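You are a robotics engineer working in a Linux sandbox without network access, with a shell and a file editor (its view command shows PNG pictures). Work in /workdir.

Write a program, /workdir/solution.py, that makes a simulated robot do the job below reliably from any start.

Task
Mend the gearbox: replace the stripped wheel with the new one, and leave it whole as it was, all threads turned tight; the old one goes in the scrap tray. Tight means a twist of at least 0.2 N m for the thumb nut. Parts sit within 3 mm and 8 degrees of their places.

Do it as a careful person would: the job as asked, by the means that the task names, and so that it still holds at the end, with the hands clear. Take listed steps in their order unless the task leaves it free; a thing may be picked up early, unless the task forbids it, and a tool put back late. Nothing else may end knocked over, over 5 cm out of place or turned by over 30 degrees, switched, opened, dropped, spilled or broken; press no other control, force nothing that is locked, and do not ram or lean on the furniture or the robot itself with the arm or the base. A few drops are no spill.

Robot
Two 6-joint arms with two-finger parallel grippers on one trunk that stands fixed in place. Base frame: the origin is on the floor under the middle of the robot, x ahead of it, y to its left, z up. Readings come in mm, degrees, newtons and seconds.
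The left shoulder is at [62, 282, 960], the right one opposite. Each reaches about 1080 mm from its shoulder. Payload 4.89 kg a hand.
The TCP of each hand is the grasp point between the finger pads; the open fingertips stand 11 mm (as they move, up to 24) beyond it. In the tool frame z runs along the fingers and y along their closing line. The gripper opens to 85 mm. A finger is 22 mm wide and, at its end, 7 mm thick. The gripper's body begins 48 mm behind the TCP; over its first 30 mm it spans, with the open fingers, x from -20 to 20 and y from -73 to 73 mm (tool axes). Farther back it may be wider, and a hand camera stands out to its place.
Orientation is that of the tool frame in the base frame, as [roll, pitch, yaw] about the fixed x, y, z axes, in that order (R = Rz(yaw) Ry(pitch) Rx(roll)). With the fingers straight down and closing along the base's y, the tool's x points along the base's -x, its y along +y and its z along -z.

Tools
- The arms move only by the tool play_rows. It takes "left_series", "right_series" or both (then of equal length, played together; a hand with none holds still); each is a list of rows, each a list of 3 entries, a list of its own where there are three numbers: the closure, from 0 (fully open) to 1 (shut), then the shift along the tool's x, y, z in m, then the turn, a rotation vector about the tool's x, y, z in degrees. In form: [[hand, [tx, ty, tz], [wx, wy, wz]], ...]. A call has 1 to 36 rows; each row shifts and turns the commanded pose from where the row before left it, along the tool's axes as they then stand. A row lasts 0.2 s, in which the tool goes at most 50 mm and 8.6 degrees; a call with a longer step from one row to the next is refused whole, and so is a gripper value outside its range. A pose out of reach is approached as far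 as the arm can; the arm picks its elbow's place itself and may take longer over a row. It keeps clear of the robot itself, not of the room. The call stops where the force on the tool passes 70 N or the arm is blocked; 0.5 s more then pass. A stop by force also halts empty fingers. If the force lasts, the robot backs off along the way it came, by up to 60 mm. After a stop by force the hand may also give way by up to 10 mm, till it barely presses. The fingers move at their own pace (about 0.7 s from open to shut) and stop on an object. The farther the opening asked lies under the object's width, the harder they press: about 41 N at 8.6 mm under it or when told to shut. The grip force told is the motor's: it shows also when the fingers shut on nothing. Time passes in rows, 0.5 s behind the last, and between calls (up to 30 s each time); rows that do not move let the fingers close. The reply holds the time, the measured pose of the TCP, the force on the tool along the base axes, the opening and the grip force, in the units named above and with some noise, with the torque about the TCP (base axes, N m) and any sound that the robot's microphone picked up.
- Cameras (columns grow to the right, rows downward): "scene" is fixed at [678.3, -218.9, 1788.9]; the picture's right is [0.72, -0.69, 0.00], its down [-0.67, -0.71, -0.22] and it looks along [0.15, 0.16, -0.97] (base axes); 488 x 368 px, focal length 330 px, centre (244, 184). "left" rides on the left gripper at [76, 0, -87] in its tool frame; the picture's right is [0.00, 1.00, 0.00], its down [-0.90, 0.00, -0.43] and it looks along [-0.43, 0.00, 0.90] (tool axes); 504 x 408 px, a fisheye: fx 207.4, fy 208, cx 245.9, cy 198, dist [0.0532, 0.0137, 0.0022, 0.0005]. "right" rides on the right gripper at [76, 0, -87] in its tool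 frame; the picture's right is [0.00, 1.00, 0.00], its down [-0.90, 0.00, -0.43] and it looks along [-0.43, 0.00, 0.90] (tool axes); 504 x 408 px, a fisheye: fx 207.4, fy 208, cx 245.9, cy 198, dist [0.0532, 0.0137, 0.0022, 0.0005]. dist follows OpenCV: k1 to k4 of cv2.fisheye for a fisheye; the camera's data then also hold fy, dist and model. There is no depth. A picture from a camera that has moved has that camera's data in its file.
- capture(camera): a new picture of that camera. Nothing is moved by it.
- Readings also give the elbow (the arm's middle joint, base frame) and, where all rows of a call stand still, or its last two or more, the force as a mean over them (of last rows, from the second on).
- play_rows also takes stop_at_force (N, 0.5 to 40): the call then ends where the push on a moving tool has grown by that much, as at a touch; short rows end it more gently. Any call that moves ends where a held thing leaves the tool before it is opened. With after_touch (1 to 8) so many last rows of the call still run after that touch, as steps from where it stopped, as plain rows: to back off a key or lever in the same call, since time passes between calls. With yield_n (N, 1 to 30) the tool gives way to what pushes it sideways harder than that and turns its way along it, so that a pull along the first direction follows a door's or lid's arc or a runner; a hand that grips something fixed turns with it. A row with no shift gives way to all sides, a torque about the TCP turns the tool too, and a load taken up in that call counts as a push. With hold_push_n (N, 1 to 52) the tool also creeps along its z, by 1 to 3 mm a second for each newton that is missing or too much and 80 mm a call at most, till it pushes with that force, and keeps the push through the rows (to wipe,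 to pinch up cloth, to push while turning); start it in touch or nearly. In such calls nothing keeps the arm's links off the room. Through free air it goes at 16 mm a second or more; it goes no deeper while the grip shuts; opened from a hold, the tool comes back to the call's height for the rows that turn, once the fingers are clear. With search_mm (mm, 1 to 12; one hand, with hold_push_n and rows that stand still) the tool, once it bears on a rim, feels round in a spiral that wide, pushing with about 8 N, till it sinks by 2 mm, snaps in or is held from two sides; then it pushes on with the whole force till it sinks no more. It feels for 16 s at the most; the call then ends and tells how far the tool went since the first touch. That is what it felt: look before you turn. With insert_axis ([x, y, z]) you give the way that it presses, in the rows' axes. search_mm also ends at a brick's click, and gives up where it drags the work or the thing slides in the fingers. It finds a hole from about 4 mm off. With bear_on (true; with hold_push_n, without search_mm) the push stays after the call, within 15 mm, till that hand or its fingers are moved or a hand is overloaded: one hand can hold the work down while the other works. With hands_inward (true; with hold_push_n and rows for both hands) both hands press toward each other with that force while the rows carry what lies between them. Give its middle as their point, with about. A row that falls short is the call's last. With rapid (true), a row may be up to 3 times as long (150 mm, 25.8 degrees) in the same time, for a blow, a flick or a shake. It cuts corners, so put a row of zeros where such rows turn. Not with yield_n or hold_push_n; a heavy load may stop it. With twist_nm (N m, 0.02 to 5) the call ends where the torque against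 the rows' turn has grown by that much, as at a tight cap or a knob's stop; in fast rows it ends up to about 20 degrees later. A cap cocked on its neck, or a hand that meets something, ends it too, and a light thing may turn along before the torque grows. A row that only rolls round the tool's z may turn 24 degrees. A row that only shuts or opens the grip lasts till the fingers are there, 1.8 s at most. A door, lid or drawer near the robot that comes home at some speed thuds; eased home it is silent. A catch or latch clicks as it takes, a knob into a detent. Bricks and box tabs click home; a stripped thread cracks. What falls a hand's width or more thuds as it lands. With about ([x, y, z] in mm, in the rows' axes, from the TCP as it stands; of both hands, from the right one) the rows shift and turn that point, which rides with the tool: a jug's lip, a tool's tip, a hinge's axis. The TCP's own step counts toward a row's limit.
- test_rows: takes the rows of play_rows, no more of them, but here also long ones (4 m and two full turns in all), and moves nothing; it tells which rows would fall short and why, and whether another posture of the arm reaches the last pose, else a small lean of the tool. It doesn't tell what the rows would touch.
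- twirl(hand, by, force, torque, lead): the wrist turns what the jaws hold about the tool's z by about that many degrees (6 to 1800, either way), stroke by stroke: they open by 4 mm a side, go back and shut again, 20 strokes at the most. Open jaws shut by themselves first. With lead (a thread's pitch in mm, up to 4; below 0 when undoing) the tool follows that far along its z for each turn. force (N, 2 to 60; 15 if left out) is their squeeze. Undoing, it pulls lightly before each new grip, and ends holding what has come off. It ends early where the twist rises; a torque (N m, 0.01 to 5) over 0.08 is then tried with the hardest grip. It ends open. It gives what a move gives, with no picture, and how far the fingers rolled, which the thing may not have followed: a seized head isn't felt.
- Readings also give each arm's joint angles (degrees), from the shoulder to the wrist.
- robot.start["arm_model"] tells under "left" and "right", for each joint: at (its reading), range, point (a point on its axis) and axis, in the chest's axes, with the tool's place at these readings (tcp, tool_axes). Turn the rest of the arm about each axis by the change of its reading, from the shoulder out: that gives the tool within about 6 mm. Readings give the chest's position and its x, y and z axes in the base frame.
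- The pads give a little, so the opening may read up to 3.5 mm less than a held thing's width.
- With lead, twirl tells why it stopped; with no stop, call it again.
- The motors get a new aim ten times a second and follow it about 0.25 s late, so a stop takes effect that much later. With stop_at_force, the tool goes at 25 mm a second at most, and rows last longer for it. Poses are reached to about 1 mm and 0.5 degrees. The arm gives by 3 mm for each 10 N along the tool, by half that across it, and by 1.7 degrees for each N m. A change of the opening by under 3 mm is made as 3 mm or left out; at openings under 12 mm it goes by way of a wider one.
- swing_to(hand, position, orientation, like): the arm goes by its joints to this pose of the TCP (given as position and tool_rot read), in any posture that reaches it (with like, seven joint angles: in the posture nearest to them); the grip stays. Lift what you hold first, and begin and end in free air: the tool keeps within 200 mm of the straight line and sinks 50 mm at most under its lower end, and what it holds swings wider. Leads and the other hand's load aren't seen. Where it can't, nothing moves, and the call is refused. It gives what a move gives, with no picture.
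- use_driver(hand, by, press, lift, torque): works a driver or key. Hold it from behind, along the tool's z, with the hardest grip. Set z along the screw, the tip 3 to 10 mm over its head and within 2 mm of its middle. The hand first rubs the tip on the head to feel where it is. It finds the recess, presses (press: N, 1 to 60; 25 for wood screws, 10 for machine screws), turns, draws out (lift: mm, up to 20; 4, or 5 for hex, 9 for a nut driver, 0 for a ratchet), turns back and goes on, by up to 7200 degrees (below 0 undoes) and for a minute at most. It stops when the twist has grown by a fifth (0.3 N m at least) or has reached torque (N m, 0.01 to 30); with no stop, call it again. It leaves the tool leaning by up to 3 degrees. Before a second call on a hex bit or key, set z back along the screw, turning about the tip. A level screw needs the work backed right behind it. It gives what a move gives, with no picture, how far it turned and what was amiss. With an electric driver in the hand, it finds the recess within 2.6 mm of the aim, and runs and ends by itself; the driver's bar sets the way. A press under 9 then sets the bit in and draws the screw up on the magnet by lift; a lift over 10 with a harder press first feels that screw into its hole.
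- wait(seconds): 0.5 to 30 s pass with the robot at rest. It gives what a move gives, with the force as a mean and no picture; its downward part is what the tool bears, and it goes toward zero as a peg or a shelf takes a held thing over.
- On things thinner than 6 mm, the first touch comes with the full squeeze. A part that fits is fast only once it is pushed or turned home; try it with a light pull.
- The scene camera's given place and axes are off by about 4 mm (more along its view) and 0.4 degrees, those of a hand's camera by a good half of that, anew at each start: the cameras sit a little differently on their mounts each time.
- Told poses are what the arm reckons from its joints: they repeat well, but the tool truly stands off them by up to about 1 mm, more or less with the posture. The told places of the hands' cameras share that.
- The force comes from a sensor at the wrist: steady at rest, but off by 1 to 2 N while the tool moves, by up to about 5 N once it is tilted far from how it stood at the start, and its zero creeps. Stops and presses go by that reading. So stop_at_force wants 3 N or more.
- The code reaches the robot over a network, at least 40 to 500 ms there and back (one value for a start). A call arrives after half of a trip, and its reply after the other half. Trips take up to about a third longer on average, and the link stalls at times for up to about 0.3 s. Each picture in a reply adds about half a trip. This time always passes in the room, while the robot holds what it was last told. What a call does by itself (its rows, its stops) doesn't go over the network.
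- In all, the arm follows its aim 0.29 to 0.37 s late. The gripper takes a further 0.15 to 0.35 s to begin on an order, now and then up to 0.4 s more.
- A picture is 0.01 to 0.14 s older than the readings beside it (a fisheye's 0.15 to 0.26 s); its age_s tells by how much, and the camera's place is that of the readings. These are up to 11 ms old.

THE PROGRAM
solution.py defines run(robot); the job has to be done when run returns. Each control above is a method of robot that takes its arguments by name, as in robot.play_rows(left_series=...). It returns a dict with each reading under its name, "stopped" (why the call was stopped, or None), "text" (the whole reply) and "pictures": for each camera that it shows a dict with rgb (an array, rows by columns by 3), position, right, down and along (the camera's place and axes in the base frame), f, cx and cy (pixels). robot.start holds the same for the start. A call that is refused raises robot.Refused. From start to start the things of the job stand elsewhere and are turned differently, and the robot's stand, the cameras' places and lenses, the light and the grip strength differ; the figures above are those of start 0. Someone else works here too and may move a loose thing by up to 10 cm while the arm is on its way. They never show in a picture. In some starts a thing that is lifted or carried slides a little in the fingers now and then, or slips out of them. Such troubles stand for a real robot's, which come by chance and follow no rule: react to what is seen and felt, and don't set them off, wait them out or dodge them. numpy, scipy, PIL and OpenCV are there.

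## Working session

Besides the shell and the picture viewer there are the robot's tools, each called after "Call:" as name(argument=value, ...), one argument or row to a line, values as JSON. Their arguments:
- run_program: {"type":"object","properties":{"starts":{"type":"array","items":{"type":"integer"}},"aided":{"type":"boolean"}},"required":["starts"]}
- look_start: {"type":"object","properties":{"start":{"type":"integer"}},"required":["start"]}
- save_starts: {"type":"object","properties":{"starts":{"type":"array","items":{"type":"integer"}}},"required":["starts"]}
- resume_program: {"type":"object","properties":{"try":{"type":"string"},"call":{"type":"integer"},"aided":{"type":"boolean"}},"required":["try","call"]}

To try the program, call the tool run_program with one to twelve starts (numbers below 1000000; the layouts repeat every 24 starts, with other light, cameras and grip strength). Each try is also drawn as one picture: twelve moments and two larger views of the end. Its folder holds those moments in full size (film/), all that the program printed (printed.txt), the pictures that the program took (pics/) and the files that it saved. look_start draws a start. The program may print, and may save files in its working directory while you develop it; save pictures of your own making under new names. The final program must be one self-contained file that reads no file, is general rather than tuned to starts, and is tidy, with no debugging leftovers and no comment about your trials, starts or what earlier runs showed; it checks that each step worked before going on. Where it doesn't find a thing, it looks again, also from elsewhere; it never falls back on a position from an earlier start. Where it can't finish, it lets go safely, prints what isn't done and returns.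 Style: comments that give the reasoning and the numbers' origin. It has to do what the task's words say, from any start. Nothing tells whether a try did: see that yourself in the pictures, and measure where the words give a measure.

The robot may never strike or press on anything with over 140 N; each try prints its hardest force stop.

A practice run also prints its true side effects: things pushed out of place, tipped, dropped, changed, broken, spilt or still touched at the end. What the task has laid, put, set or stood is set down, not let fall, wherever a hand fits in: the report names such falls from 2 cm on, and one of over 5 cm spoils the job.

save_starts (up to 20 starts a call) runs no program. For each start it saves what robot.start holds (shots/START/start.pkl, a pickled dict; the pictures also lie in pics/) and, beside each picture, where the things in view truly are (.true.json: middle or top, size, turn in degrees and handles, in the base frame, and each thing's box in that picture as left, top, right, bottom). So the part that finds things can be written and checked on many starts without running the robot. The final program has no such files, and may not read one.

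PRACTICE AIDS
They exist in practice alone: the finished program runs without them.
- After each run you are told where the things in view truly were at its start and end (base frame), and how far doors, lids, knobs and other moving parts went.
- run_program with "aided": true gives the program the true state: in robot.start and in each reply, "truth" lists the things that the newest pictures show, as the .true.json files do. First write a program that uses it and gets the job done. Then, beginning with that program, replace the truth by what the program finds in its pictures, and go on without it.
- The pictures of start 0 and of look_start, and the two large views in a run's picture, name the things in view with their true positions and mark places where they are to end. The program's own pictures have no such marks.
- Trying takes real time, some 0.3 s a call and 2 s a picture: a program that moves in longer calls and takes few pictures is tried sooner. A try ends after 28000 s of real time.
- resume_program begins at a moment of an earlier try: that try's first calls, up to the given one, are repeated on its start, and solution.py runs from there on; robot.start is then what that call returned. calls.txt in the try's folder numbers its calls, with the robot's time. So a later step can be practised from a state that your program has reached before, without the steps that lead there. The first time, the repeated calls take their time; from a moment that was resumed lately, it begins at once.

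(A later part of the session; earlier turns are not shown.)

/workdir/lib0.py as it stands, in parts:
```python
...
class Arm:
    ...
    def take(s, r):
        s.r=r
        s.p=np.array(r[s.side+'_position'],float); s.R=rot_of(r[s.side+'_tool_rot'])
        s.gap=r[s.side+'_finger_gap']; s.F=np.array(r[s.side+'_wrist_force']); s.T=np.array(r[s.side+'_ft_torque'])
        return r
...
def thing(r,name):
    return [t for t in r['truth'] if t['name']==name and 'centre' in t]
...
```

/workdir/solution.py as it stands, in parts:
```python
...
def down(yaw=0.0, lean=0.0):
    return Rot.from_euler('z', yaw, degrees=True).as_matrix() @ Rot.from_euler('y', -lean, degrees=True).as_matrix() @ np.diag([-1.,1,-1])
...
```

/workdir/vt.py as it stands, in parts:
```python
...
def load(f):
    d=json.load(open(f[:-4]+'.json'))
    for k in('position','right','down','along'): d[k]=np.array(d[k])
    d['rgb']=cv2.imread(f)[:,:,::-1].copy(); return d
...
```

```bash
cd /workdir; tail -1 runs/009*/calls.txt; grep -v '^shut' runs/009*/printed.txt | sed "s/\.0,/,/g; s/('nut', \[750.*//" | cut -c1-400 | head -27
```

```text
607 1134.3 s play_rows
 t959 p(773.9,61.8,859.3) r(-179.9,0.2,179.7) F(-0.11,0.36,-0.52) T(-0.06,0.04,-0.03) gap24.5/41  
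axis 0 [0.4]>[-0.4  0.   0. ] [0.4]>[0.5 0.1 0.1] [0.4]>[-0.1  0.   0.1] [0.4]>[-0.5  0.   0.1] [0.4]>[-0.9  0.   0.1] [-0.4]>[-0.5  0.   0.1] [-0.4]>[-0.1  0.   0.1] [-0.4]>[0.3 0.  0.1] [-0.4]>[0.7 0.  0.1] [-0.4]>[-0.1  0.1  0.5] [-0.4]>[0.4 0.1 0.4] [0.4]>[-0.   0.2  0.4]
axis 1 [0.4]>[-0.  -0.3  0.4] [0.4]>[-0.  -0.7  0.4] [0.4]>[-0.1  0.1  0.3] [0.4]>[-0.1 -0.3  0.2] [0.4]>[-0.1 -0.8  0.3] [-0.4]>[-0.1 -0.4  0.3] [-0.4]>[-0.1  0.1  0.3] [-0.4]>[-0.1  0.4  0.3] [-0.4]>[-0.1 -0.5  0.5] [-0.4]>[-0.1 -0.1  0.5] [-0.4]>[-0.1  0.3  0.5] [0.4]>[-0.1 -0.1  0.5]
axis 2 [0.4]>[-0.1 -0.1  0.6] [0.4]>[-0.1 -0.1  0.1] [0.4]>[ 0.1 -0.   0.2] [0.4]>[ 0.1 -0.  -0.2] [0.4]>[-0.1 -0.   0.5] [-0.4]>[-0.1 -0.   0.8] [-0.4]>[-0. -0.  0.] [-0.4]>[-0.  -0.   0.4] [-0.4]>[-0.  -0.   0.8] [-0.4]>[-0.  -0.3  0.1] [-0.4]>[-0.  -0.2  0.5] [0.4]>[-0.  -0.2  0.1]
z [-5]>[-0.  -0.1  0.5] [-5]>[-0.1 -0.   0. ] [-5]>[ 0.1 -0.2  1. ] [-5]>[ 0.3 -0.   0.3] [5]>[ 0.2 -0.2  0.6] [5]>[-0.1 -0.1 -0.1] [5]>[ 0.3 -0.2  0.7] [5]>[ 0.3 -0.3  0.3] [-5]>[-0.  -0.3  0.5] [-5]>[-0.1 -0.5  0.4] [-5]>[ 0.1 -0.2  0.4] [-5]>[ 0.3 -0.2  0.5]
still []>[ 0.3 -0.2  0.6] []>[ 0.3 -0.2  0.5] []>[ 0.3 -0.2  0.6] []>[ 0.3 -0.3  0.6]
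go [773.6  61.7 805. ] -> t1017 p(773.7,61.9,812.1) r(180,0.2,-179.8) F(0.2,-0.2,0.9) T(-0.02,-0.06,-0.01) gap24.5/40.9 stopped in row 8 (left hand): the force on the tool changed  
   TRUTH [('housing', [837, 77, 765.0], -35, 0), ('nut', [773, 62, 790.0], 146, 0), 
in t1027 p(773.1,61.8,808.4) r(180,0.2,0.1) F(-0.52,0.7,5.04) T(-0.04,-0.01,0.01) gap24.8/19.8  
   TRUTH [('nut', [773, 62, 790.0], 178, 0), 
in t1039 p(773.1,61.6,807.1) r(-179.9,0.3,0.5) F(-1.05,1,4.57) T(-0.05,-0.03,0) gap24.8/19.8  
   TRUTH [('nut', [773, 62, 789.0], -149, 0), 
in t1052 p(773.6,61.4,806) r(-179.8,0.2,0.5) F(0.16,0.5,3.29) T(-0.06,0.05,0.01) gap24.8/20.4  
   TRUTH [('nut', [773, 62, 788.0], -118, 0), 
in t1064 p(773.5,61.7,805) r(-180,0.3,0) F(-0.34,0.52,3.53) T(-0.08,-0.01,-0.01) gap24.8/19.2  
   TRUTH [('nut', [773, 62, 787.0], -85, 0), 
in t1076 p(773.1,61.5,805.1) r(-179.8,0.2,0.2) F(-0.87,1.3,4.95) T(-0.07,-0.02,-0.01) gap24.8/20.4  
   TRUTH [('nut', [773, 62, 786.0], -53, 0), 
in t1089 p(773.4,61.7,803.4) r(-179.9,0.4,0.8) F(-0.25,0.85,3.35) T(0.04,-0.05,0) gap24.8/21.4  
   TRUTH [('nut', [773, 62, 785.0], -20, 0), 
in t1099 p(773.1,61.7,802.3) r(-179.9,0,129.4) F(0.7,0.8,0.4) T(-0.04,-0.06,-0.14) gap24.5/19.3 stopped in row 12 (left hand): the torque grew by the amount 
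   TRUTH [('nut', [773, 62, 784.0], 139, 0), 
 t1104 p(773,61.6,802.3) r(-180,0,-96.9) F(-0.28,0.5,0.24) T(-0.08,-0.03,-0.02) gap34.4/0  
tight t1108 p(773,61.6,802.3) r(-180,0,-100.7) F(-0.07,0.31,0.47) T(-0.06,0.05,0.08) gap24.5/40.9  
tight t1109 p(773,61.7,802.3) r(-180,0,-104.8) F(-0.33,0.48,0.89) T(-0.01,0.14,0.1) gap24.5/40.6  
tight t1111 p(772.7,62,802.3) r(-180,0.1,-108.8) F(-1.09,1.39,0.9) T(-0.13,-0.29,0.09) gap24.5/40.1  
   TRUTH [('housing', [837, 77, 765.0], -35, 0), ('nut', [773, 62, 784.0], 127, 0), 
```

```bash
mkdir -p /workdir/src; cd /workdir; cat > src/a_head.py <<'E'
"""Replace the stripped wheel of the awning gearbox.

The leaflet on the table builds the box as: housing, worm, wheel, bronze bush, cover, three
thumb nuts. One hand (the worker) undoes that down to the wheel and builds it up again; the
other (the helper) steadies the loose housing while a nut is broken free or tightened, and
carries a wheel where the worker does not reach.

Units are mm, degrees, N and N m. A pose of a part is (x, y, z of its underside, yaw).
"""
import itertools

import cv2
import numpy as np
from scipy import ndimage
from scipy.optimize import least_squares
from scipy.spatial.transform import Rotation


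class Unfinished(Exception):
    """A step cannot be done; the text says which."""


class Slipped(Exception):
    """The part that was being carried has left the fingers."""


def turn(degrees):
    """Rotation about the vertical."""
    c, s = np.cos(np.radians(degrees)), np.sin(np.radians(degrees))
    return np.array([[c, -s, 0.0], [s, c, 0.0], [0.0, 0.0, 1.0]])


def heading(degrees):
    """Level unit vector."""
    return turn(degrees)[:, 0]


def bearing(vector):
    return np.degrees(np.arctan2(vector[1], vector[0]))


def wrap(degrees, period=360.0):
    return (degrees + period / 2) % period - period / 2


def apart(a, b):
    """Distance as seen from above."""
    return np.hypot(a[0] - b[0], a[1] - b[1])


def place(pose, points):
    """Points given in a part's own frame, in the base frame."""
    return np.asarray(points, float) @ turn(pose[3]).T + pose[:3]


def at_height(point, z):
    return np.array([point[0], point[1], z], float)


E
cat > src/b_shapes.py <<'E'
# ---------------------------------------------------------------------------------------------
# The parts. Sizes are measured in close pictures and by the opening of the gripping fingers.
# The gearbox's frame has its origin on the wheel's axis, the worm on its +y side and the
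# worm's eye on its +x side.
# ---------------------------------------------------------------------------------------------

TABLE = 740.0           # a common bench height; only the first looks rest on it, then it is felt
HOUSING_TOP = 32.0      # the cover lies here
COVER_TOP = 37.0        # the nuts bear here
BOX_TOP = 52.0          # the nuts' tops, the highest thing on the table but the leaflet
STUD_TOP = 50.0
WHEEL_SEAT = 2.4        # the wheel's stub stands in a bore in the pocket's floor
WHEEL_FACE = 23.6       # top of the toothed disc over the stub's end; the bush lies on it
WHEEL_TOP = 47.0
TEETH = 26
TRAY_FLOOR, TRAY_TOP = 4.0, 30.0
STUDS = np.array([[-44.0, -36.0, 0.0], [44.0, -36.0, 0.0], [0.0, 63.0, 0.0]])
BOX_MIDDLE = np.array([0.0, 13.5, 0.0])
BOX_HALF = np.array([56.0, 61.5])
EYE = np.array([95.0, 40.0, 0.0])
PITCH = 1.0             # M6

# Mixes of red, green and blue, each being 1 on the bare table, that fall across an edge.
BRIGHT, RED, BLUE = (0.33, 0.33, 0.33), (1.0, 0.0, 0.0), (-0.3, 0.0, 1.0)
WARM, SCARLET = (1.5, 0.0, -1.5), (0.7, -0.7, 0.0)


def edge(points, normals, z, mix):
    """Rows of an edge model: point, level normal toward the darker side, colour mix."""
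    n = len(points)
    return np.column_stack([points, np.full(n, z), normals, np.zeros(n), np.tile(mix, (n, 1))])


def circle(radius, z, mix, count=40, centre=(0.0, 0.0), hole=False):
    a = np.arange(count) * 2 * np.pi / count
    out = np.column_stack([np.cos(a), np.sin(a)])
    return edge(radius * out + centre[:2], -out if hole else out, z, mix)


def rectangle(half, z, mix, centre=(0.0, 0.0), corner=1.5, step=4.0, hole=False):
    """The four straight sides, without the corners."""
    sides = []
    for axis, sign in itertools.product((0, 1), (-1.0, 1.0)):
        length = half[1 - axis] - corner
        along = np.linspace(-length, length, int(2 * length / step) + 2)
        points, normals = np.zeros((len(along), 2)), np.zeros((len(along), 2))
        points[:, axis], points[:, 1 - axis] = sign * half[axis], along
        normals[:, axis] = -sign if hole else sign
        sides.append(edge(points + centre[:2], normals, z, mix))
    return np.vstack(sides)


def cover_edges():
    outline = rectangle(BOX_HALF, 5.0, BLUE, BOX_MIDDLE, corner=14.0)
    # Seen at a slant, the nuts hide the outline beside them.
    to_stud = np.linalg.norm(outline[:, None, :2] - STUDS[:, :2], axis=2).min(axis=1)
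    label = rectangle((35.0, 7.0), 5.0, RED, (0.0, 38.5))
    return np.vstack([outline[to_stud > 20.0], label])


def housing_edges():
    outline = rectangle(BOX_HALF, HOUSING_TOP, BRIGHT, BOX_MIDDLE, corner=14.0)
    pocket = circle(34.0, HOUSING_TOP, BRIGHT, 56, hole=True)
    slot = rectangle((35.5, 10.0), HOUSING_TOP, BRIGHT, (0.0, 41.0), hole=True)
    # The worm's slot cuts the outline and the pocket; only its far side is a clean edge.
    return np.vstack([outline[abs(outline[:, 1] - 41.0) > 10.0], pocket[pocket[:, 1] < 24.0],
                      slot[slot[:, 4] < 0]])


def wheel_edges(mix):
    """Tips, roots and flanks of the teeth, one of them on the x axis, and the square hole."""
    tooth = edge([[30.8, 0.0], [28.7, 1.6], [28.7, -1.6], [26.1, 3.2]],
                 [[1.0, 0.0], [0.35, 0.94], [0.35, -0.94], [0.99, 0.12]], WHEEL_FACE, mix)
    turns = [turn(k * 360.0 / TEETH).T for k in range(TEETH)]
    teeth = [np.hstack([tooth[:, :3] @ t, tooth[:, 3:6] @ t, tooth[:, 6:]]) for t in turns]
    return np.vstack(teeth + [rectangle((5.2, 5.2), WHEEL_TOP, mix, step=0.7, hole=True)])


class Kind:
    """What is known of a kind of thing.

    edges: its edge model; symmetry: the turn after which it looks the same (0 if round);
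    face: height of the face that shows most; radius, middle: the disc that this face fills;
    colour: which pixels can belong to it; width: between the pads when held;
    depth: from the TCP down to its underside when held.
    """

    def __init__(self, name, edges, symmetry, face, radius, colour, width=None, depth=None,
                 middle=(0.0, 0.0, 0.0)):
        self.name, self.edges, self.symmetry = name, edges, symmetry
        self.face, self.radius, self.colour = face, radius, colour
        self.width, self.depth, self.middle = width, depth, np.array(middle)


def lightness(c):
    return c.mean(axis=-1)


def warmth(c):
    """Red against blue: -0.4 on the cover, 0 on the table, 0.3 and more on brass."""
    return (c[..., 0] - c[..., 2]) / (c[..., 0] + c[..., 2] + 0.1)


def is_table(c):
    """The hand's shadow halves the table's brightness; its sheen adds up to a half."""
    return (abs(warmth(c)) < 0.1) & (lightness(c) > 0.42) & (lightness(c) < 1.5)


def is_blue(c):
    return (warmth(c) < -0.12) & (c[..., 2] > 0.9)


def is_red(c):
    return (c[..., 0] > 2.2 * c[..., 1]) & (c[..., 0] > 0.9)


def is_white(c):
    return (lightness(c) > 1.55) & (abs(warmth(c)) < 0.15)


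def is_brown(c):
    return (warmth(c) > 0.17) & ~is_red(c) & (c[..., 0] > 0.6)


def is_brass(c):
    """Brass and bronze glare white where they mirror the lamp."""
    return is_brown(c) | is_white(c)


# The depths put the fingertips, 23 to 24.5 mm past the TCP, 2 to 3 mm over what lies under the
# gripped part: the cover under a nut or the boss, the housing's top beside the bush or the hub.
NUT = Kind("thumb nut", circle(12.3, 15.0, RED), 0, 15.0, 12.5, is_brass, 24.7, 27.5)
BUSH = Kind("bush", np.vstack([circle(14.8, 21.0, RED), circle(11.4, 21.0, RED, hole=True)]),
            0, 21.0, 15.0, is_brass, 29.0, 32.5)
COVER = Kind("cover", cover_edges(), 360, 5.0, 62.0, is_blue, 43.5, 30.5, BOX_MIDDLE)
NEW_WHEEL = Kind("new wheel", wheel_edges(BRIGHT), 180, WHEEL_FACE, 29.0, is_white, 22.0, 55.0)
OLD_WHEEL = Kind("stripped wheel", wheel_edges(WARM), 180, WHEEL_FACE, 29.0, is_brown, 22.0, 55.0)
HOUSING = Kind("housing", housing_edges(), 360, HOUSING_TOP, 62.0, is_white, middle=BOX_MIDDLE)
TRAY = Kind("scrap tray", rectangle((75.0, 60.0), TRAY_TOP, SCARLET, corner=14.0, step=6.0),
            180, 20.0, 70.0, is_red)


E
cat > src/c_vision.py <<'E'
# ---------------------------------------------------------------------------------------------
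# Seeing
# ---------------------------------------------------------------------------------------------

def tip_length(gap):
    """How far the fingertips stand past the TCP: they swing on 57 mm links, from 11 mm open."""
    return np.sqrt(57.15 ** 2 - (gap / 2 - 5.4) ** 2) - 32.2


class View:
    """A picture with its camera. Colours are given relative to the table's, which takes out
    each camera's brightness and colour cast."""

    def __init__(self, picture, table, hand=None):
        self.lens = picture
        self.told_at = np.array(picture["position"], float)
        self.told_axes = np.array([picture["right"], picture["down"], picture["along"]], float).T
        self.tool = (hand.at.copy(), hand.axes.copy(), hand.gap) if hand else None
        self.mount(hand.mount if hand else np.zeros(6))
        self.image = cv2.GaussianBlur(picture["rgb"].astype(np.float32), (0, 0), 0.7)
        # Most of the working area in front of the robot is bare table in any picture.
        x, y = np.meshgrid(np.arange(660.0, 1040.0, 12.0), np.arange(-540.0, 541.0, 12.0))
        points = np.stack([x, y, np.full_like(x, table)], axis=-1)
        seen = self.sees(points) & self.steep(points)
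        colours = self.colour(points)[seen] if seen.sum() > 30 else self.image.reshape(-1, 3)
        self.image /= np.maximum(np.median(colours, axis=0), 10.0)

    def mount(self, error):
        """Correct the told camera pose by a shift and a turn in the camera's own axes."""
        self.at = self.told_at + self.told_axes @ error[:3]
        self.axes = self.told_axes @ Rotation.from_rotvec(error[3:], degrees=True).as_matrix()

    def project(self, points):
        q = (points - self.at) @ self.axes
        lens = self.lens
        if lens.get("model") == "fisheye":
            r = np.hypot(q[..., 0], q[..., 1]) + 1e-9
            angle = np.arctan2(r, q[..., 2])
            scale = angle * np.polyval([*lens["dist"][::-1], 1.0], angle ** 2) / r
        else:
            scale = 1.0 / np.maximum(q[..., 2], 1e-3)
        return (lens["cx"] + lens["f"] * scale * q[..., 0],
                lens["cy"] + lens.get("fy", lens["f"]) * scale * q[..., 1])

    def colour(self, points):
        """Colours at a two-dimensional array of points."""
        u, v = self.project(points)
        return cv2.remap(self.image, u.astype(np.float32), v.astype(np.float32), cv2.INTER_LINEAR)

    def steep(self, points):
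        """Within 63 degrees of straight down, where things do not hide much behind them."""
        ray = points - self.at
        return np.hypot(ray[..., 0], ray[..., 1]) < -2.0 * ray[..., 2]

    def sees(self, points):
        """In the picture, and not behind the camera's own gripper."""
        u, v = self.project(points)
        height, width = self.image.shape[:2]
        seen = (u > 2) & (u < width - 3) & (v > 2) & (v < height - 3)
        if self.tool is None:
            return seen
        seen &= np.hypot(u - self.lens["cx"], v - self.lens["cy"]) < 0.47 * width
        tcp, axes, gap = self.tool
        eye, ray = (self.at - tcp) @ axes, (points - self.at) @ axes
        tip = tip_length(gap)
        # Where does the ray pass the fingers' front, middle and back? They are 22 mm wide,
        # their links spread behind the pads, and the body begins 48 mm behind the TCP.
        for x in (12.0, 0.0, -11.0):
            share = (x - eye[0]) / np.minimum(ray[..., 0], -1e-6)
            y, z = abs(eye[1] + share * ray[..., 1]), eye[2] + share * ray[..., 2]
            outer = gap / 2 + 14.0 + 1.2 * np.maximum(tip - 22.0 - z, 0.0)
            finger = (z < tip + 2.0) & (y > gap / 2 - 1.0) & (y < outer)
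            seen &= ~((share < 1.0) & (finger | (z < -38.0)))
        return seen


def edge_marks(view, edges, pose, span):
    """Seek each model edge within span along its normal.

    Returns the rows that were found, the camera's rays to them, and how many were in sight.
    """
    points, normals = place(pose, edges[:, :3]), edges[:, 3:6] @ turn(pose[3]).T
    seen = view.sees(points + normals) & view.sees(points - normals)
    edges, points, normals = edges[seen], points[seen], normals[seen]
    if len(edges) == 0:
        return edges, points, 0
    step = 0.2
    offsets = np.arange(-span - 1.0, span + 1.01, step)
    colours = view.colour(points[:, None] + offsets[:, None] * normals[:, None])
    profile = (colours * edges[:, None, 6:]).sum(axis=-1)
    fall = -ndimage.gaussian_filter1d(profile, 0.4 / step, axis=1, order=1, mode="nearest") / step
    # Of two edges alike, prefer the nearer one.
    peak = (fall * np.exp(-0.5 * (offsets / span) ** 2))[:, 2:-2].argmax(axis=1) + 2
    rows = np.arange(len(edges))
    for _ in range(3):
        peak = np.clip(peak + np.sign(fall[rows, peak + 1] - fall[rows, peak - 1]).astype(int)
                       * (np.maximum(fall[rows, peak + 1], fall[rows, peak - 1]) > fall[rows, peak]),
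                       1, len(offsets) - 2)
    before, top, after = (fall[rows, peak + k] for k in (-1, 0, 1))
    found = (top > 0.08) & (top >= before) & (top >= after)     # grain stays under 0.05 a mm
    shift = offsets[peak] + step * 0.5 * (after - before) / np.maximum(2 * top - before - after, 1e-6)
    rays = (points + shift[:, None] * normals - view.at) @ view.axes
    return edges[found], rays[found], len(edges)


def misses(view, edges, rays, pose):
    """How far each marked edge lies off the model's, along its normal."""
    points, normals = place(pose, edges[:, :3]), edges[:, 3:6] @ turn(pose[3]).T
    rays = rays @ view.axes.T
    hits = view.at + rays * ((points[:, 2] - view.at[2]) / rays[:, 2])[:, None]
    return ((hits - points) * normals).sum(axis=1)


def best_overlay(view, kind, guess, span, yaw_span):
    """Coarse pose: try the edge model on a grid of places and yaws round the guess."""
    step = 2.5 if kind.radius > 40 else 1.2
    edges = kind.edges[::2] if kind.radius > 40 else kind.edges
    count = int(np.ceil(span / step))
    shifts = step * np.array([(i, j, 0.0) for i in range(-count, count + 1)
                              for j in range(-count, count + 1)])
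    yaw_span = min(yaw_span, kind.symmetry / 2)
    middle = place(guess, kind.middle)
    best, best_score = guess, -np.inf
    for yaw in guess[3] + np.linspace(-yaw_span, yaw_span, int(yaw_span / 1.25) + 1):
        origin = middle - turn(yaw) @ kind.middle
        points = place(np.append(origin, yaw), edges[:, :3]) + shifts[:, None]
        reach = edges[:, 3:6] @ turn(yaw).T * 0.8 * step
        fall = ((view.colour(points - reach) - view.colour(points + reach)) * edges[:, 6:]).sum(axis=-1)
        scores = (np.tanh(fall / 0.6) * view.sees(points[len(shifts) // 2])).sum(axis=1)
        if scores.max() > best_score:
            best, best_score = np.append(origin + shifts[scores.argmax()], yaw), scores.max()
    return best


def fit(view, kind, guess, span=5.0, yaw_span=5.0):
    """Pose of a thing that lies level near the guess, and the share of its edges that agree."""
    pose = best_overlay(view, kind, np.array(guess, float), span, yaw_span)
    free = [0, 1, 3] if kind.symmetry else [0, 1]
    for reach in (2.5, 1.5, 1.2):
        edges, rays, in_sight = edge_marks(view, kind.edges, pose, reach)
        if len(edges) < 12:
            return pose, 0.0

        def residuals(values):
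            pose[free] = values
            return misses(view, edges, rays, pose)

        pose[free] = least_squares(residuals, pose[free], loss="soft_l1", f_scale=0.4).x
    agreeing = (abs(misses(view, edges, rays, pose)) < 0.9).sum()
    return pose, agreeing / max(in_sight, 0.5 * len(kind.edges))


def fit_mount(views, kind, poses):
    """The hand camera's mounting error, from views of one thing taken at several yaws and
    heights: the error turns with the hand and the thing does not.

    Returns the error, the thing's pose and the median miss of the edges.
    """
    pose = np.mean(poses, axis=0)
    prior = np.array([3.0, 3.0, 3.0, 0.3, 0.3, 0.3])    # the told size of the error
    marks = [edge_marks(view, kind.edges, own, 1.5)[:2] for view, own in zip(views, poses)]

    def residuals(values):
        pose[[0, 1, 3]] = values[6:]
        for view in views:
            view.mount(values[:6])
        return np.concatenate([misses(view, *mark, pose) for view, mark in zip(views, marks)]
                              + [0.5 * values[:6] / prior])

    start = np.concatenate([np.zeros(6), pose[[0, 1, 3]]])
    values = least_squares(residuals, start, loss="soft_l1", f_scale=0.3).x
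    miss = np.median(abs(residuals(values)))
    return values[:6], pose, miss


# The table as seen from above, in cells of 2.5 mm: all that the arms can reach of it.
CELL = 2.5
GRID = np.stack(np.meshgrid(np.arange(520.0, 1180.0, CELL), np.arange(-700.0, 700.0, CELL),
                            indexing="ij"), axis=-1)


def from_above(view, z):
    points = np.dstack([GRID, np.full(GRID.shape[:2], z)])
    return view.colour(points), view.sees(points) & view.steep(points)


def blobs(view, kind, z):
    """Places where a disc of the kind's size and colour lies with bare table round it.

    The table round it tells a part from its picture on the leaflet. Returns (score, xy) pairs.
    """
    colours, seen = from_above(view, z + kind.face)
    count = int((kind.radius * 1.3 + 16.0) / CELL)
    r = CELL * np.hypot(*np.mgrid[-count:count + 1, -count:count + 1])

    def share(mask, where):
        kernel = where.astype(np.float32) / where.sum()
        return cv2.filter2D((mask & seen).astype(np.float32), -1, kernel)

    own = kind.colour(colours)
    rim = (r > kind.radius * 1.3 + 4.0) & (r <= count * CELL)
    inside = share(own, r < kind.radius)
    round_it = share(seen, rim) + 1e-3
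    score = inside * (1.0 - share(own, rim) / round_it) * share(is_table(colours), rim) / round_it
    score *= round_it > 0.4
    peaks = (score == ndimage.maximum_filter(score, int(2 * kind.radius / CELL))) & (score > 0.2)
    return [(score[i, j], GRID[i, j]) for i, j in np.argwhere(peaks)]


E
cat > dv.py <<'E'
import numpy as np, cv2, json, types
from scipy.spatial.transform import Rotation
ns={}
exec(''.join(open('/workdir/src/'+f).read() for f in ('a_head.py','b_shapes.py','c_vision.py')),globals())
CAMT=np.array([[0,1,0],[-.9023,0,-.4311],[-.4311,0,.9023]]).T
def loadpic(f):
    d=json.load(open(f[:-4]+'.json')); d['rgb']=cv2.imread(f)[:,:,::-1].copy(); return d
def view(f,gap=85,mount=np.zeros(6),table=740):
    d=loadpic(f) if isinstance(f,str) else f
    if 'dist' not in d: return View(d,table)
    A=np.array([d['right'],d['down'],d['along']]).T@CAMT.T
    h=types.SimpleNamespace(at=np.array(d['position'])-A@[76,0,-87],axes=A,gap=gap,mount=mount)
    return View(d,table,h)
def draw(v,kind=None,pose=None,sc=3,half=None,mask=False):
    im=v.lens['rgb'][:,:,::-1].copy()
    if mask:
        p=np.dstack([GRID,np.full(GRID.shape[:2],740.)]); u,w=v.project(p); s=v.sees(p)
        im[w[s].astype(int),u[s].astype(int),1]=255
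    if kind is None: return im
    e,r,n=edge_marks(v,kind.edges,pose,1.2); m=misses(v,e,r,pose)
    u,w=v.project(place(pose,kind.edges[:,:3])); cu,cw=u.mean(),w.mean(); half=half or max(np.ptp(u),np.ptp(w))*.65+5
    k=200/half; M=np.array([[k,0,200-k*cu],[0,k,200-k*cw]])
    im=cv2.warpAffine(im,M,(400,400),flags=cv2.INTER_CUBIC)
    for a,b in zip(u,w): cv2.circle(im,(int(k*a+M[0,2]+.5),int(k*b+M[1,2]+.5)),1,(255,0,255),-1)
    u,w=v.project(place(pose,e[:,:3]))
    for a,b,c in zip(u,w,m): cv2.circle(im,(int(k*a+M[0,2]+.5),int(k*b+M[1,2]+.5)),1,(0,255,0) if abs(c)<.9 else (0,0,255),-1)
    return im
def sheet(ims,f,cols=4):
    ims=[cv2.resize(i,ims[0].shape[1::-1]) for i in ims]
    while len(ims)%cols: ims.append(ims[0]*0)
    cv2.imwrite(f,np.vstack([np.hstack(ims[i:i+cols]) for i in range(0,len(ims),cols)]))
np.set_printoptions(precision=2,suppress=True,linewidth=160)
E
python3 - <<'E'
from dv import *
import time
P='runs/007_start0/pics/%d_left.png'
vs=[view(P%k) for k in (184,186,188,191,193,248,250)]
ps=[]
for v in vs:
    t=time.time(); p,q=fit(v,HOUSING,[830,70,740,0],10,180); ps.append(p); print(p,q,round(time.time()-t,2))
m,pose,miss=fit_mount(vs,HOUSING,ps); print(m,pose,miss)
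def groups(vs,kind,poses):
    acc={}
    for v,p in zip(vs,poses):
        e,r,n=edge_marks(v,kind.edges,p,1.5); d=misses(v,e,r,p)
        for a,b in zip(e,d):
            ax=abs(a[3])==1 or abs(a[4])==1
            key=(round(a[2],1),'x%+.1f'%a[0] if abs(a[3])==1 and abs(a[1])>.01 else 'y%+.1f'%a[1] if abs(a[4])==1 and abs(a[0])>.01 else 'r%.1f'%np.hypot(a[0],a[1]))
            acc.setdefault(key,[]).append(b)
    print(kind.name,{k:(len(x),round(float(np.median(x)),2),round(float(np.std(x)),2)) for k,x in acc.items() if len(x)>5})
groups(vs,HOUSING,[pose]*7)
ims=[draw(vs[1],HOUSING,pose),draw(vs[6],HOUSING,pose)]
for f,g,kind,guess in [(P%181,85,COVER,[760,340,740,0]),('runs/004_start0/pics/011_left.png',40,COVER,[834,66,772,0]),('runs/004_start0/pics/019_left.png',37,COVER,[834,66,772,0]),(P%173,43,COVER,[760,340,809.5,0]),
   ('runs/003_start0/pics/026_left.png',85,NEW_WHEEL,[888,280,740,0]),('runs/003_start0/pics/028_left.png',85,NEW_WHEEL,[888,280,740,0]),(P%219,85,OLD_WHEEL,[834,66,742.4,0]),(P%244,85,OLD_WHEEL,[700,0,740,0]),(P%216,85,BUSH,[700,130,740,0]),(P%186,85,BUSH,[834,66,766,0]),(P%211,29,BUSH,[700,130,752.8,0]),(P%216,85,NUT,[700,200,740,0]),('runs/004_start0/pics/011_left.png',40,NUT,[777,61,777,0]),('runs/004_start0/pics/019_left.png',37,NUT,[851,12,777,0])]:
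    v=view(f,g,m); p,q=fit(v,kind,guess,10,180); print(p,round(q,2),end=' '); groups([v],kind,[p]); ims.append(draw(v,kind,p))
sheet(ims,'v/a.png')
E
```

```text
[836.07  67.26 740.   -33.29] 0.8698630136986302 0.1
[836.98  66.92 740.   -33.27] 0.9931506849315068 0.1
[835.13  68.66 740.   -33.56] 0.8356164383561644 0.1
[836.48  66.57 740.   -33.33] 0.927536231884058 0.1
[837.08  67.1  740.   -33.42] 0.6597222222222222 0.1
[836.03  67.32 740.   -33.25] 0.8424657534246576 0.1
[835.27  68.25 740.   -32.94] 0.863013698630137 0.1
[-0.47 -1.69  0.45 -0.07 -0.04  0.2 ] [834.89  66.77 740.   -33.45] 0.29993826994808814
housing {(np.float64(32.0), 'x-56.0'): (140, 0.22, 0.51), (np.float64(32.0), 'x+56.0'): (136, 0.08, 0.37), (np.float64(32.0), 'y-48.0'): (154, -0.15, 0.25), (np.float64(32.0), 'r48.0'): (7, -0.18, 0.25), (np.float64(32.0), 'y+75.0'): (139, 0.32, 0.42), (np.float64(32.0), 'r34.0'): (271, -0.24, 0.41), (np.float64(32.0), 'y+51.0'): (124, 0.6, 0.28), (np.float64(32.0), 'r51.0'): (7, 0.65, 0.29)}
[760.48 339.29 740.   -33.48] 0.74 cover {(np.float64(5.0), 'x-56.0'): (21, 0.09, 0.09), (np.float64(5.0), 'x+56.0'): (21, 0.1, 0.17), (np.float64(5.0), 'y-48.0'): (14, -1.82, 0.04), (np.float64(5.0), 'y+75.0'): (7, 1.69, 0.05), (np.float64(5.0), 'y+31.5'): (18, 0.68, 0.13), (np.float64(5.0), 'y+45.5'): (18, -0.14, 0.16)}
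[832.39  64.73 772.   -33.67] 0.88 cover {(np.float64(5.0), 'x-56.0'): (21, 0.04, 0.22), (np.float64(5.0), 'x+56.0'): (18, 0.05, 0.38), (np.float64(5.0), 'y+31.5'): (10, 0.53, 0.47), (np.float64(5.0), 'y+45.5'): (7, -0.12, 0.11)}
[834.27  66.97 772.   -33.44] 0.62 cover {(np.float64(5.0), 'x+56.0'): (20, 0.05, 0.09), (np.float64(5.0), 'y-48.0'): (13, -1.35, 0.05), (np.float64(5.0), 'y+75.0'): (9, 1.72, 0.08), (np.float64(5.0), 'y+31.5'): (18, 0.75, 0.97), (np.float64(5.0), 'y+45.5'): (18, -0.45, 0.11)}
[ 750.   357.   809.5 -180. ] 0.0 cover {}
[889.66 281.26 740.    12.68] 0.62 new wheel {(np.float64(23.6), 'r30.8'): (19, 1.36, 0.35), (np.float64(23.6), 'r28.7'): (52, 0.52, 0.33), (np.float64(23.6), 'r26.3'): (20, 1.72, 0.25), (np.float64(47.0), 'x-5.2'): (12, 0.02, 0.15), (np.float64(47.0), 'x+5.2'): (12, 0.18, 0.2), (np.float64(47.0), 'y-5.2'): (12, 0.47, 0.5), (np.float64(47.0), 'y+5.2'): (12, -0.04, 0.15)}
[888.75 281.38 740.    12.73] 0.62 new wheel {(np.float64(23.6), 'r30.8'): (25, 1.58, 0.21), (np.float64(23.6), 'r28.7'): (52, 0.48, 0.27), (np.float64(23.6), 'r26.3'): (26, 1.66, 0.19), (np.float64(47.0), 'x-5.2'): (12, -0.19, 0.09), (np.float64(47.0), 'x+5.2'): (12, -0.04, 0.09), (np.float64(47.0), 'y-5.2'): (12, 0.32, 0.54), (np.float64(47.0), 'y+5.2'): (12, 0.01, 0.06)}
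[834.97  67.05 742.4   49.87] 0.68 stripped wheel {(np.float64(23.6), 'r30.8'): (22, 0.26, 1.15), (np.float64(23.6), 'r28.7'): (49, 0.46, 0.49), (np.float64(23.6), 'r26.3'): (10, 1.53, 0.4), (np.float64(47.0), 'x-5.2'): (12, 0.05, 0.27), (np.float64(47.0), 'x+5.2'): (10, -0.04, 0.36), (np.float64(47.0), 'y-5.2'): (12, -0.05, 0.27), (np.float64(47.0), 'y+5.2'): (12, 0.15, 0.3)}
[701.56   1.5  740.    49.16] 0.46 stripped wheel {(np.float64(23.6), 'r28.7'): (25, 0.17, 0.57), (np.float64(23.6), 'r30.8'): (14, 0.49, 0.79), (np.float64(47.0), 'x-5.2'): (12, 0.05, 0.43), (np.float64(47.0), 'x+5.2'): (11, -0.3, 0.69), (np.float64(47.0), 'y-5.2'): (8, -0.38, 0.81), (np.float64(47.0), 'y+5.2'): (11, -0.05, 0.24)}
[700.39 130.58 740.     0.  ] 1.0 bush {(np.float64(21.0), 'r14.8'): (40, -0.27, 0.16), (np.float64(21.0), 'r11.4'): (40, 0.05, 0.11)}
[836.13  67.02 766.     0.  ] 1.0 bush {(np.float64(21.0), 'r14.8'): (40, -0.38, 0.07), (np.float64(21.0), 'r11.4'): (40, -0.31, 0.1)}
[700.4  130.74 752.8    0.  ] 0.99 bush {(np.float64(21.0), 'r14.8'): (32, -0.05, 0.36), (np.float64(21.0), 'r11.4'): (40, -0.12, 0.33)}
[700.57 200.7  740.     0.  ] 0.9 thumb nut {(np.float64(15.0), 'r12.3'): (39, 0.42, 0.25)}
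[776.77  60.7  777.     0.  ] 0.92 thumb nut {(np.float64(15.0), 'r12.3'): (40, 0.17, 0.3)}
[851.73  13.56 777.     0.  ] 0.9 thumb nut {(np.float64(15.0), 'r12.3'): (39, -0.02, 0.48)}
```

View /workdir/v/a.png

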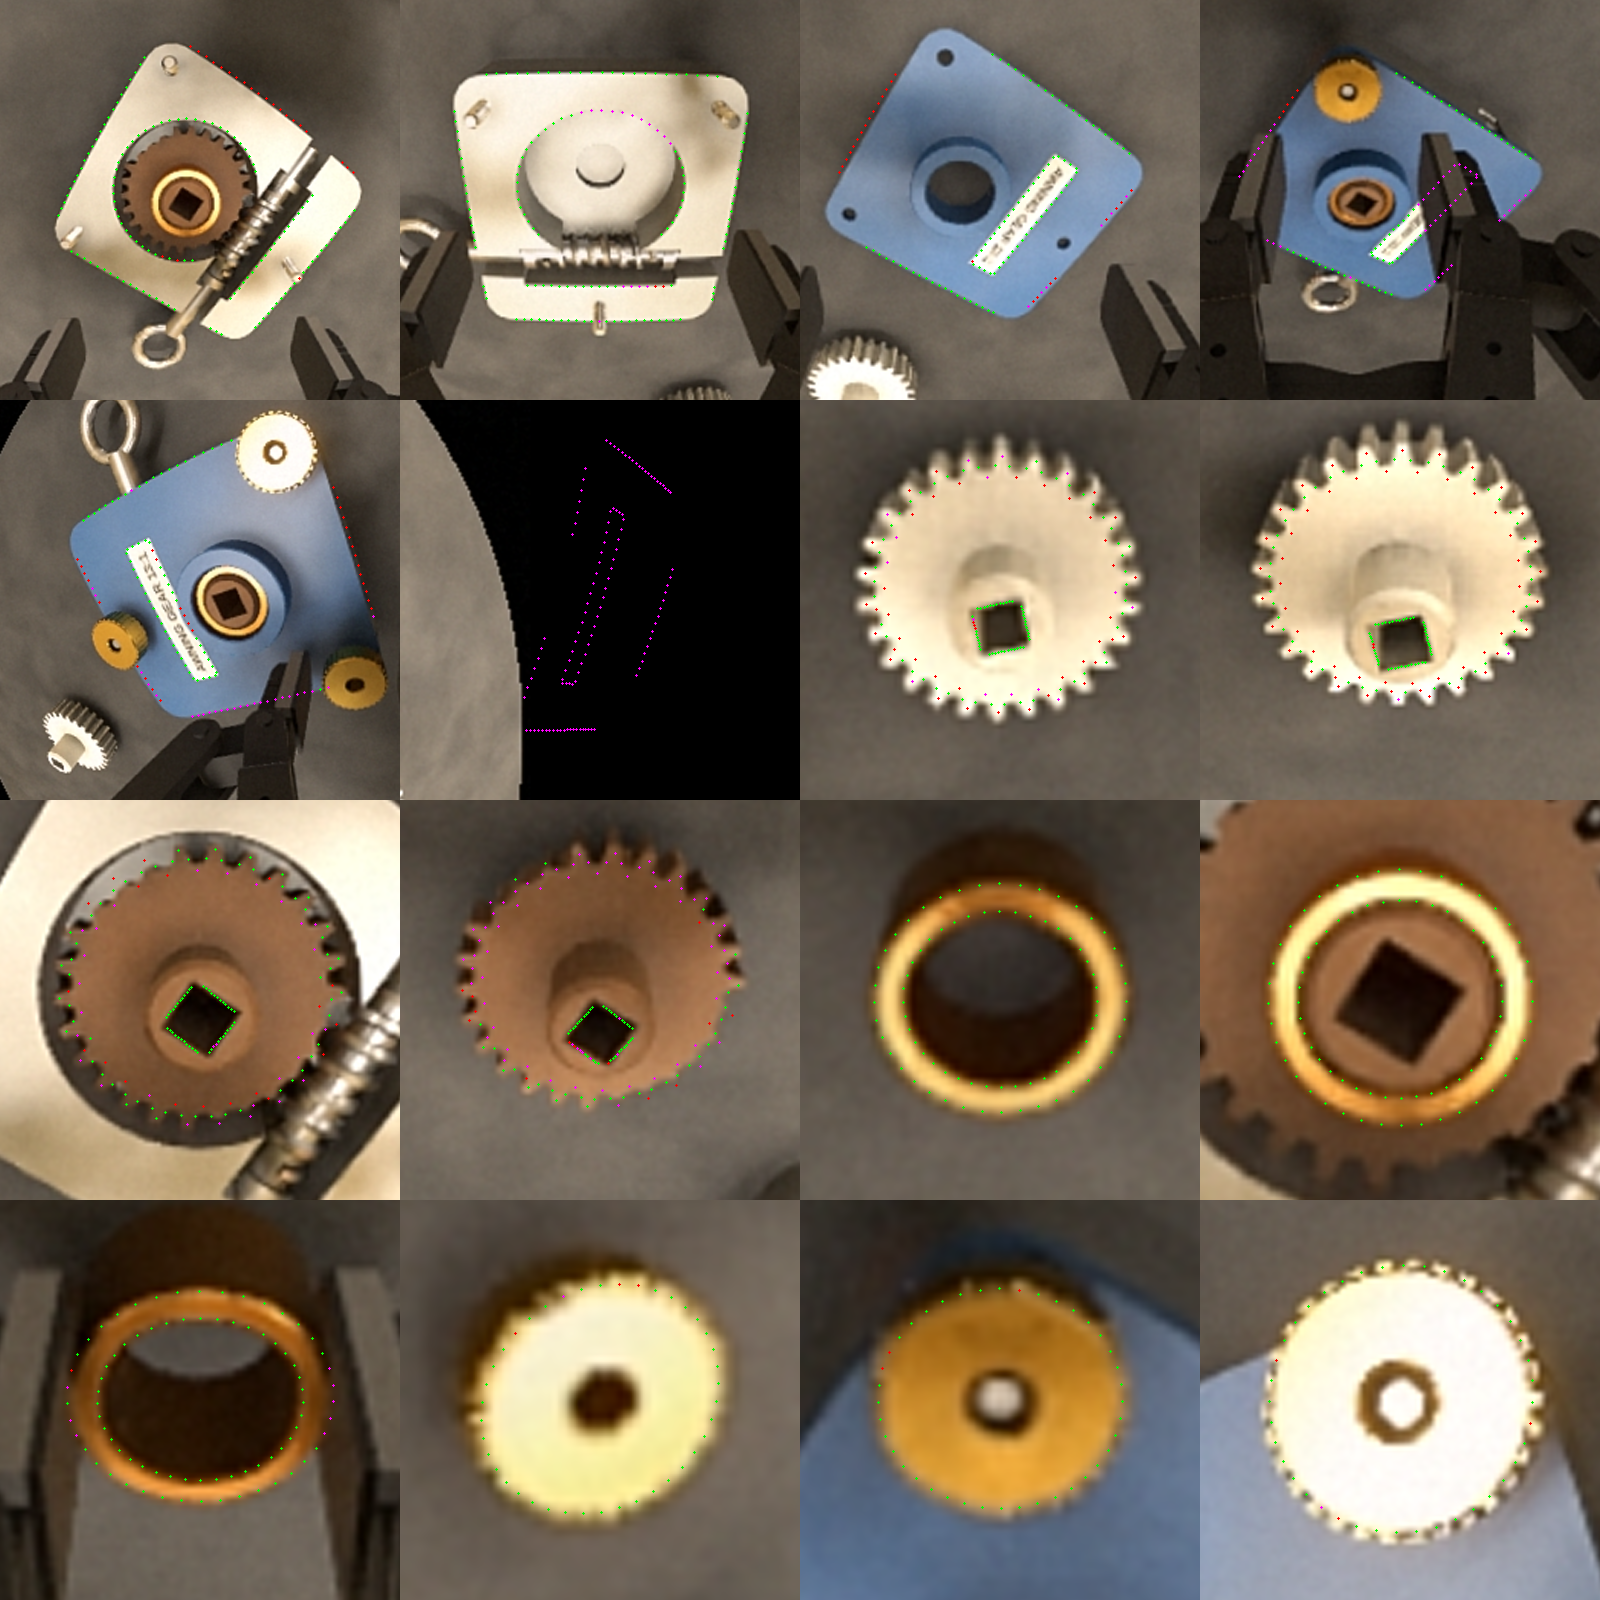

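```bash
cd /workdir; python3 - <<'E'
s=open('src/b_shapes.py').read()
s=s.replace("rectangle((35.0, 7.0), 5.0, RED, (0.0, 38.5))","rectangle((35.0, 7.2), 5.0, RED, (0.0, 36.2))")
s=s.replace("[[30.8, 0.0], [28.7, 1.6], [28.7, -1.6], [26.1, 3.2]]","[[32.0, 0.0], [29.9, 1.6], [29.9, -1.6], [27.6, 3.35]]")
s=s.replace("(35.5, 10.0), HOUSING_TOP, BRIGHT, (0.0, 41.0)","(35.5, 10.0), HOUSING_TOP, BRIGHT, (0.0, 40.4)")
s=s.replace("circle(14.8, 21.0","circle(14.5, 21.0").replace("circle(12.3, 15.0","circle(12.5, 15.0")
open('src/b_shapes.py','w').write(s)
s=open('src/c_vision.py').read()
s=s.replace("""        self.mount(hand.mount if hand else np.zeros(6))
""","""        self.hidden = []        # discs (middle, radius) that hide what lies behind them
        self.mount(hand.mount if hand else np.zeros(6))
""")
s=s.replace("""        if self.tool is None:
            return seen
""","""        for middle, radius in self.hidden:
            ray = points - self.at
            hit = self.at + ray * ((middle[2] - self.at[2]) / ray[..., 2:])
            seen &= np.linalg.norm(hit - middle, axis=-1) > radius
        if self.tool is None:
            return seen
""")
open('src/c_vision.py','w').write(s)
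E
cat > src/d_hand.py <<'E'
# ---------------------------------------------------------------------------------------------
# Moving
# ---------------------------------------------------------------------------------------------

STILL = [0.0, 0.0, 0.0]
OPEN, SHUT = 85.0, 0.0
ROLL_ROW = 23.5         # a row that only rolls may turn 24 degrees
ROLL_LIMIT = 166.0      # the last joint ends at 175 degrees either way
# Upper arm and forearm add up to 817 mm (arm_model). At 800 the elbow is still bent by 23
# degrees, enough to move cleanly in every direction; a look may use nearly all of it.
WORK_STRETCH, FULL_STRETCH = 800.0, 810.0


def attitude(yaw, lean=0.0):
    """Tool axes: fingers down, closing across the heading `yaw`, the camera behind them, and
    the fingertips swung forward by `lean`. Leaning so keeps the pads upright."""
    return turn(yaw) @ Rotation.from_euler("y", -lean, degrees=True).as_matrix() @ np.diag([-1.0, 1.0, -1.0])


def closure(gap):
    return float(np.clip(1.0 - gap / OPEN, 0.0, 1.0))


class Hand:
    """One arm with its gripper and camera."""

    def __init__(self, robot, side):
        self.robot, self.side = robot, side
        self.sign = 1.0 if side == "left" else -1.0
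        self.base = np.add(robot.start["chest position"], robot.start["arm_model"][side]["point"][0])
        self.mount = np.zeros(6)
        self.load = None            # the kind of part held
        self.grip = None            # that part's origin in the tool's frame, and its yaw to the tool
        self.read(robot.start)
        self.asked_gap = self.gap
        # Rows count from the commanded pose, which no reading tells, so it is followed here.
        self.aim_at, self.aim_axes = self.at.copy(), self.axes.copy()

    def read(self, reply):
        side = self.side
        self.at = np.array(reply[side + "_position"], float)
        self.axes = Rotation.from_euler("xyz", reply[side + "_tool_rot"], degrees=True).as_matrix()
        self.gap = reply[side + "_finger_gap"]
        self.force = np.array(reply.get(side + "_mean force", reply[side + "_wrist_force"]), float)
        self.torque = np.array(reply[side + "_ft_torque"], float)
        self.joints = reply[side + "_joint angles"]
        # The first and the last joint tell which full turn the yaw is in.
        by_joints = self.sign * (self.joints[6] - self.joints[0])
        self.yaw = by_joints + wrap(bearing(self.axes[:, 1]) - 90.0 - by_joints)
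        self.lean = np.degrees(np.arctan2(self.axes[:, 2] @ heading(self.yaw), -self.axes[2, 2]))

    # ----- reach -----

    def wrist(self, tcp, yaw, lean=0.0):
        """The three wrist joints' places and the heading of the arm's plane.

        From arm_model: the last joint lies 242 mm behind the TCP and 134 mm inward of the arm's
        plane; a link of 100 mm, square to the tool, leads to the joint before it.
        """
        along = attitude(yaw, lean)[:, 2]
        last = tcp - 242.0 * along
        offset = np.degrees(np.arcsin(min(134.0 / apart(last, self.base), 1.0)))
        plane = bearing(last - self.base) + self.sign * offset
        link = np.cross(along, heading(plane + 90.0))
        middle = last - 100.0 * link / np.linalg.norm(link)
        return last, middle, middle + self.sign * 134.0 * heading(plane + 90.0), plane

    def stretch(self, tcp, yaw=0.0, lean=0.0):
        return np.linalg.norm(self.wrist(tcp, yaw, lean)[2] - self.base)

    def easy_yaw(self, tcp):
        """The yaw at which the last joint stands in the middle of its range."""
        return self.wrist(tcp, 0.0)[3]

    def reaches(self, tcp, yaw=None, lean=0.0, limit=WORK_STRETCH):
        easy = self.easy_yaw(tcp)
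        yaw = easy if yaw is None else yaw
        return abs(yaw - easy) < ROLL_LIMIT - 0.5 * abs(lean) and self.stretch(tcp, yaw, lean) < limit

    def balls(self, tcp, yaw, lean, gap):
        """Hand and wrist as balls (x, y, z, radius); the first six are the fingers."""
        tip, half = tip_length(gap), gap / 2
        finger = [(0, s * y, z, r) for y, z, r in ((half + 3, tip - 10, 13), (half + 6, tip - 28, 14),
                                                   (half + 18, tip - 48, 19)) for s in (-1, 1)]
        body = [(0, s * y, z, 22) for y, z in ((half + 30, -45), (45, -68)) for s in (-1, 1)]
        body += [(0, 0, z, r) for z, r in ((-75, 40), (-105, 42), (-140, 45), (-180, 48))]
        camera = [(76, 0, -92, 32), (55, 0, -120, 28)]
        own = np.array(finger + body + camera, float)
        own[:, :3] = tcp + own[:, :3] @ attitude(yaw, lean).T
        last, middle, first, _ = self.wrist(tcp, yaw, lean)
        joints = [last, last - 35.0 * attitude(yaw, lean)[:, 2], (last + middle) / 2, middle,
                  (middle + first) / 2, first]
        return np.vstack([own, [np.append(point, 60.0) for point in joints]])

    # ----- rows -----

    def rows_through(self, poses, gap):
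        rows, at, axes = [], self.aim_at, self.aim_axes
        for next_at, next_axes in poses:
            rows.append([closure(gap), (axes.T @ (next_at - at) / 1000.0).tolist(),
                         Rotation.from_matrix(axes.T @ next_axes).as_rotvec(degrees=True).tolist()])
            at, axes = next_at, next_axes
        return rows

    def play(self, rows, **options):
        """Play rows; returns why they were stopped, or None."""
        for first in range(0, len(rows), 36):
            batch = rows[first:first + 36]
            reply = self.robot.play_rows(**{self.side + "_series": batch}, **options)
            self.read(reply)
            for _, shift, roll in batch:
                self.aim_at = self.aim_at + self.aim_axes @ shift * 1000.0
                self.aim_axes = self.aim_axes @ Rotation.from_rotvec(roll, degrees=True).as_matrix()
            self.follow_aim(reply["stopped"])
            # The pads give by up to 3.5 mm; fingers that have shut further hold nothing.
            if self.load and self.gap < self.load.width - 5.0:
                raise Slipped(self.load.name)
            if reply["stopped"]:
                return reply["stopped"]
        return None

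    def follow_aim(self, stopped):
        """A stop puts the commanded pose where the tool got to. Otherwise a free tool stands
        within 0.7 mm of it, so the readings only nudge the reckoning."""
        error = self.at - self.aim_at
        twist = Rotation.from_matrix(self.aim_axes.T @ self.axes).as_rotvec(degrees=True)
        if stopped or np.linalg.norm(error) > 6.0:
            self.aim_at, self.aim_axes = self.at.copy(), self.axes.copy()
        elif np.linalg.norm(self.force) < 3.0:
            self.aim_at = self.at - np.clip(0.8 * error, -0.7, 0.7)
            rest = Rotation.from_rotvec(-np.clip(0.8 * twist, -0.3, 0.3), degrees=True)
            self.aim_axes = self.axes @ rest.as_matrix()

    def line(self, start, end, step=40.0):
        """Poses along a straight line between two (tcp, yaw, lean), one for each row."""
        (at, yaw, lean), (to, to_yaw, to_lean) = start, end
        turning = np.hypot(to_yaw - yaw, to_lean - lean)
        count = int(np.ceil(max(np.linalg.norm(to - at) / step, turning / 7.5, 1.0)))
        shares = np.arange(1, count + 1) / count
        if np.linalg.norm(to - at) > 50.0:      # ease in and out, for the sake of what is carried
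            shares = np.concatenate([[shares[0] / 3], shares[:-1], [1 - shares[0] / 3, 1.0]])
        return [(at + s * (to - at), attitude(yaw + s * (to_yaw - yaw), lean + s * (to_lean - lean)))
                for s in shares]

    def roll_rows(self, by, gap, sink=0.0, row=ROLL_ROW):
        """Rows that raise the yaw by `by` (the tool's z points down) while sinking along z."""
        count = int(np.ceil(abs(by) / row))
        return [[closure(gap), [0.0, 0.0, sink / count / 1000.0], [0.0, 0.0, -by / count]]] * count

    def move(self, to=None, yaw=None, lean=None, gap=None, step=40.0, rest=0, **options):
        """Go straight to a pose and stand for `rest` rows. Returns why it stopped, or None."""
        to = self.aim_at if to is None else np.array(to, float)
        yaw = self.yaw if yaw is None else yaw
        lean = round(self.lean / 5.0) * 5.0 if lean is None else lean     # leans go in fives
        self.asked_gap = self.asked_gap if gap is None else gap
        if abs(yaw - self.yaw) > 45.0 and abs(self.lean) < 2.0 and lean == 0.0:
            # Rolling on the spot is three times as fast; keep within the joint's range here.
            easy = self.easy_yaw(self.at)
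            by = np.clip(yaw, easy - ROLL_LIMIT, easy + ROLL_LIMIT) - self.yaw
            if abs(by) > 1.0:
                self.play(self.roll_rows(by, self.asked_gap))
        poses = self.line((self.aim_at, self.yaw, self.lean), (to, yaw, lean), step)
        rows = self.rows_through(poses, self.asked_gap) + [[closure(self.asked_gap), STILL, STILL]] * rest
        return self.play(rows, **options)

    def go(self, to=None, yaw=None, lean=None, gap=None, **options):
        """A move through free air, which has to arrive."""
        to = self.aim_at if to is None else np.array(to, float)
        for _ in range(2):
            stopped = self.move(to, yaw, lean, gap, **options)
            if np.linalg.norm(self.at - to) < 4.0 and (yaw is None or abs(self.yaw - yaw) < 3.0):
                return
            if stopped and "force" in stopped:
                break
        raise Unfinished(f"the {self.side} hand did not get to {np.round(to)} ({stopped})")

    def travel(self, to, yaw, lean, floor, gap=None, **options):
        """Up to the height `floor` if below it, across, then down."""
        to = np.array(to, float)
        if self.at[2] < floor - 3.0:
            self.go(at_height(self.aim_at, floor), step=20.0)
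        if to[2] < floor - 3.0:
            self.go(at_height(to, floor), yaw, lean, gap)
        self.go(to, yaw, lean, gap, **options)

    def align(self, to, yaw):
        """The joints move in steps worth about 1.2 mm at the tool, so correct by the reading."""
        self.move(to, yaw, step=10.0)
        for _ in range(3):
            error = at_height(to - self.at, 0.0)
            if np.linalg.norm(error) < 0.55 and abs(yaw - self.yaw) < 0.4:
                break
            self.move(self.aim_at + 0.7 * error, yaw)

    def feel_to(self, z, force=4.0, step=2.0, **options):
        """Go straight up or down to a height, but stop at a touch. True if it touched."""
        count = int(np.ceil(abs(z - self.aim_at[2]) / step)) + 1
        shift = self.aim_axes.T @ [0.0, 0.0, (z - self.aim_at[2]) / count / 1000.0]
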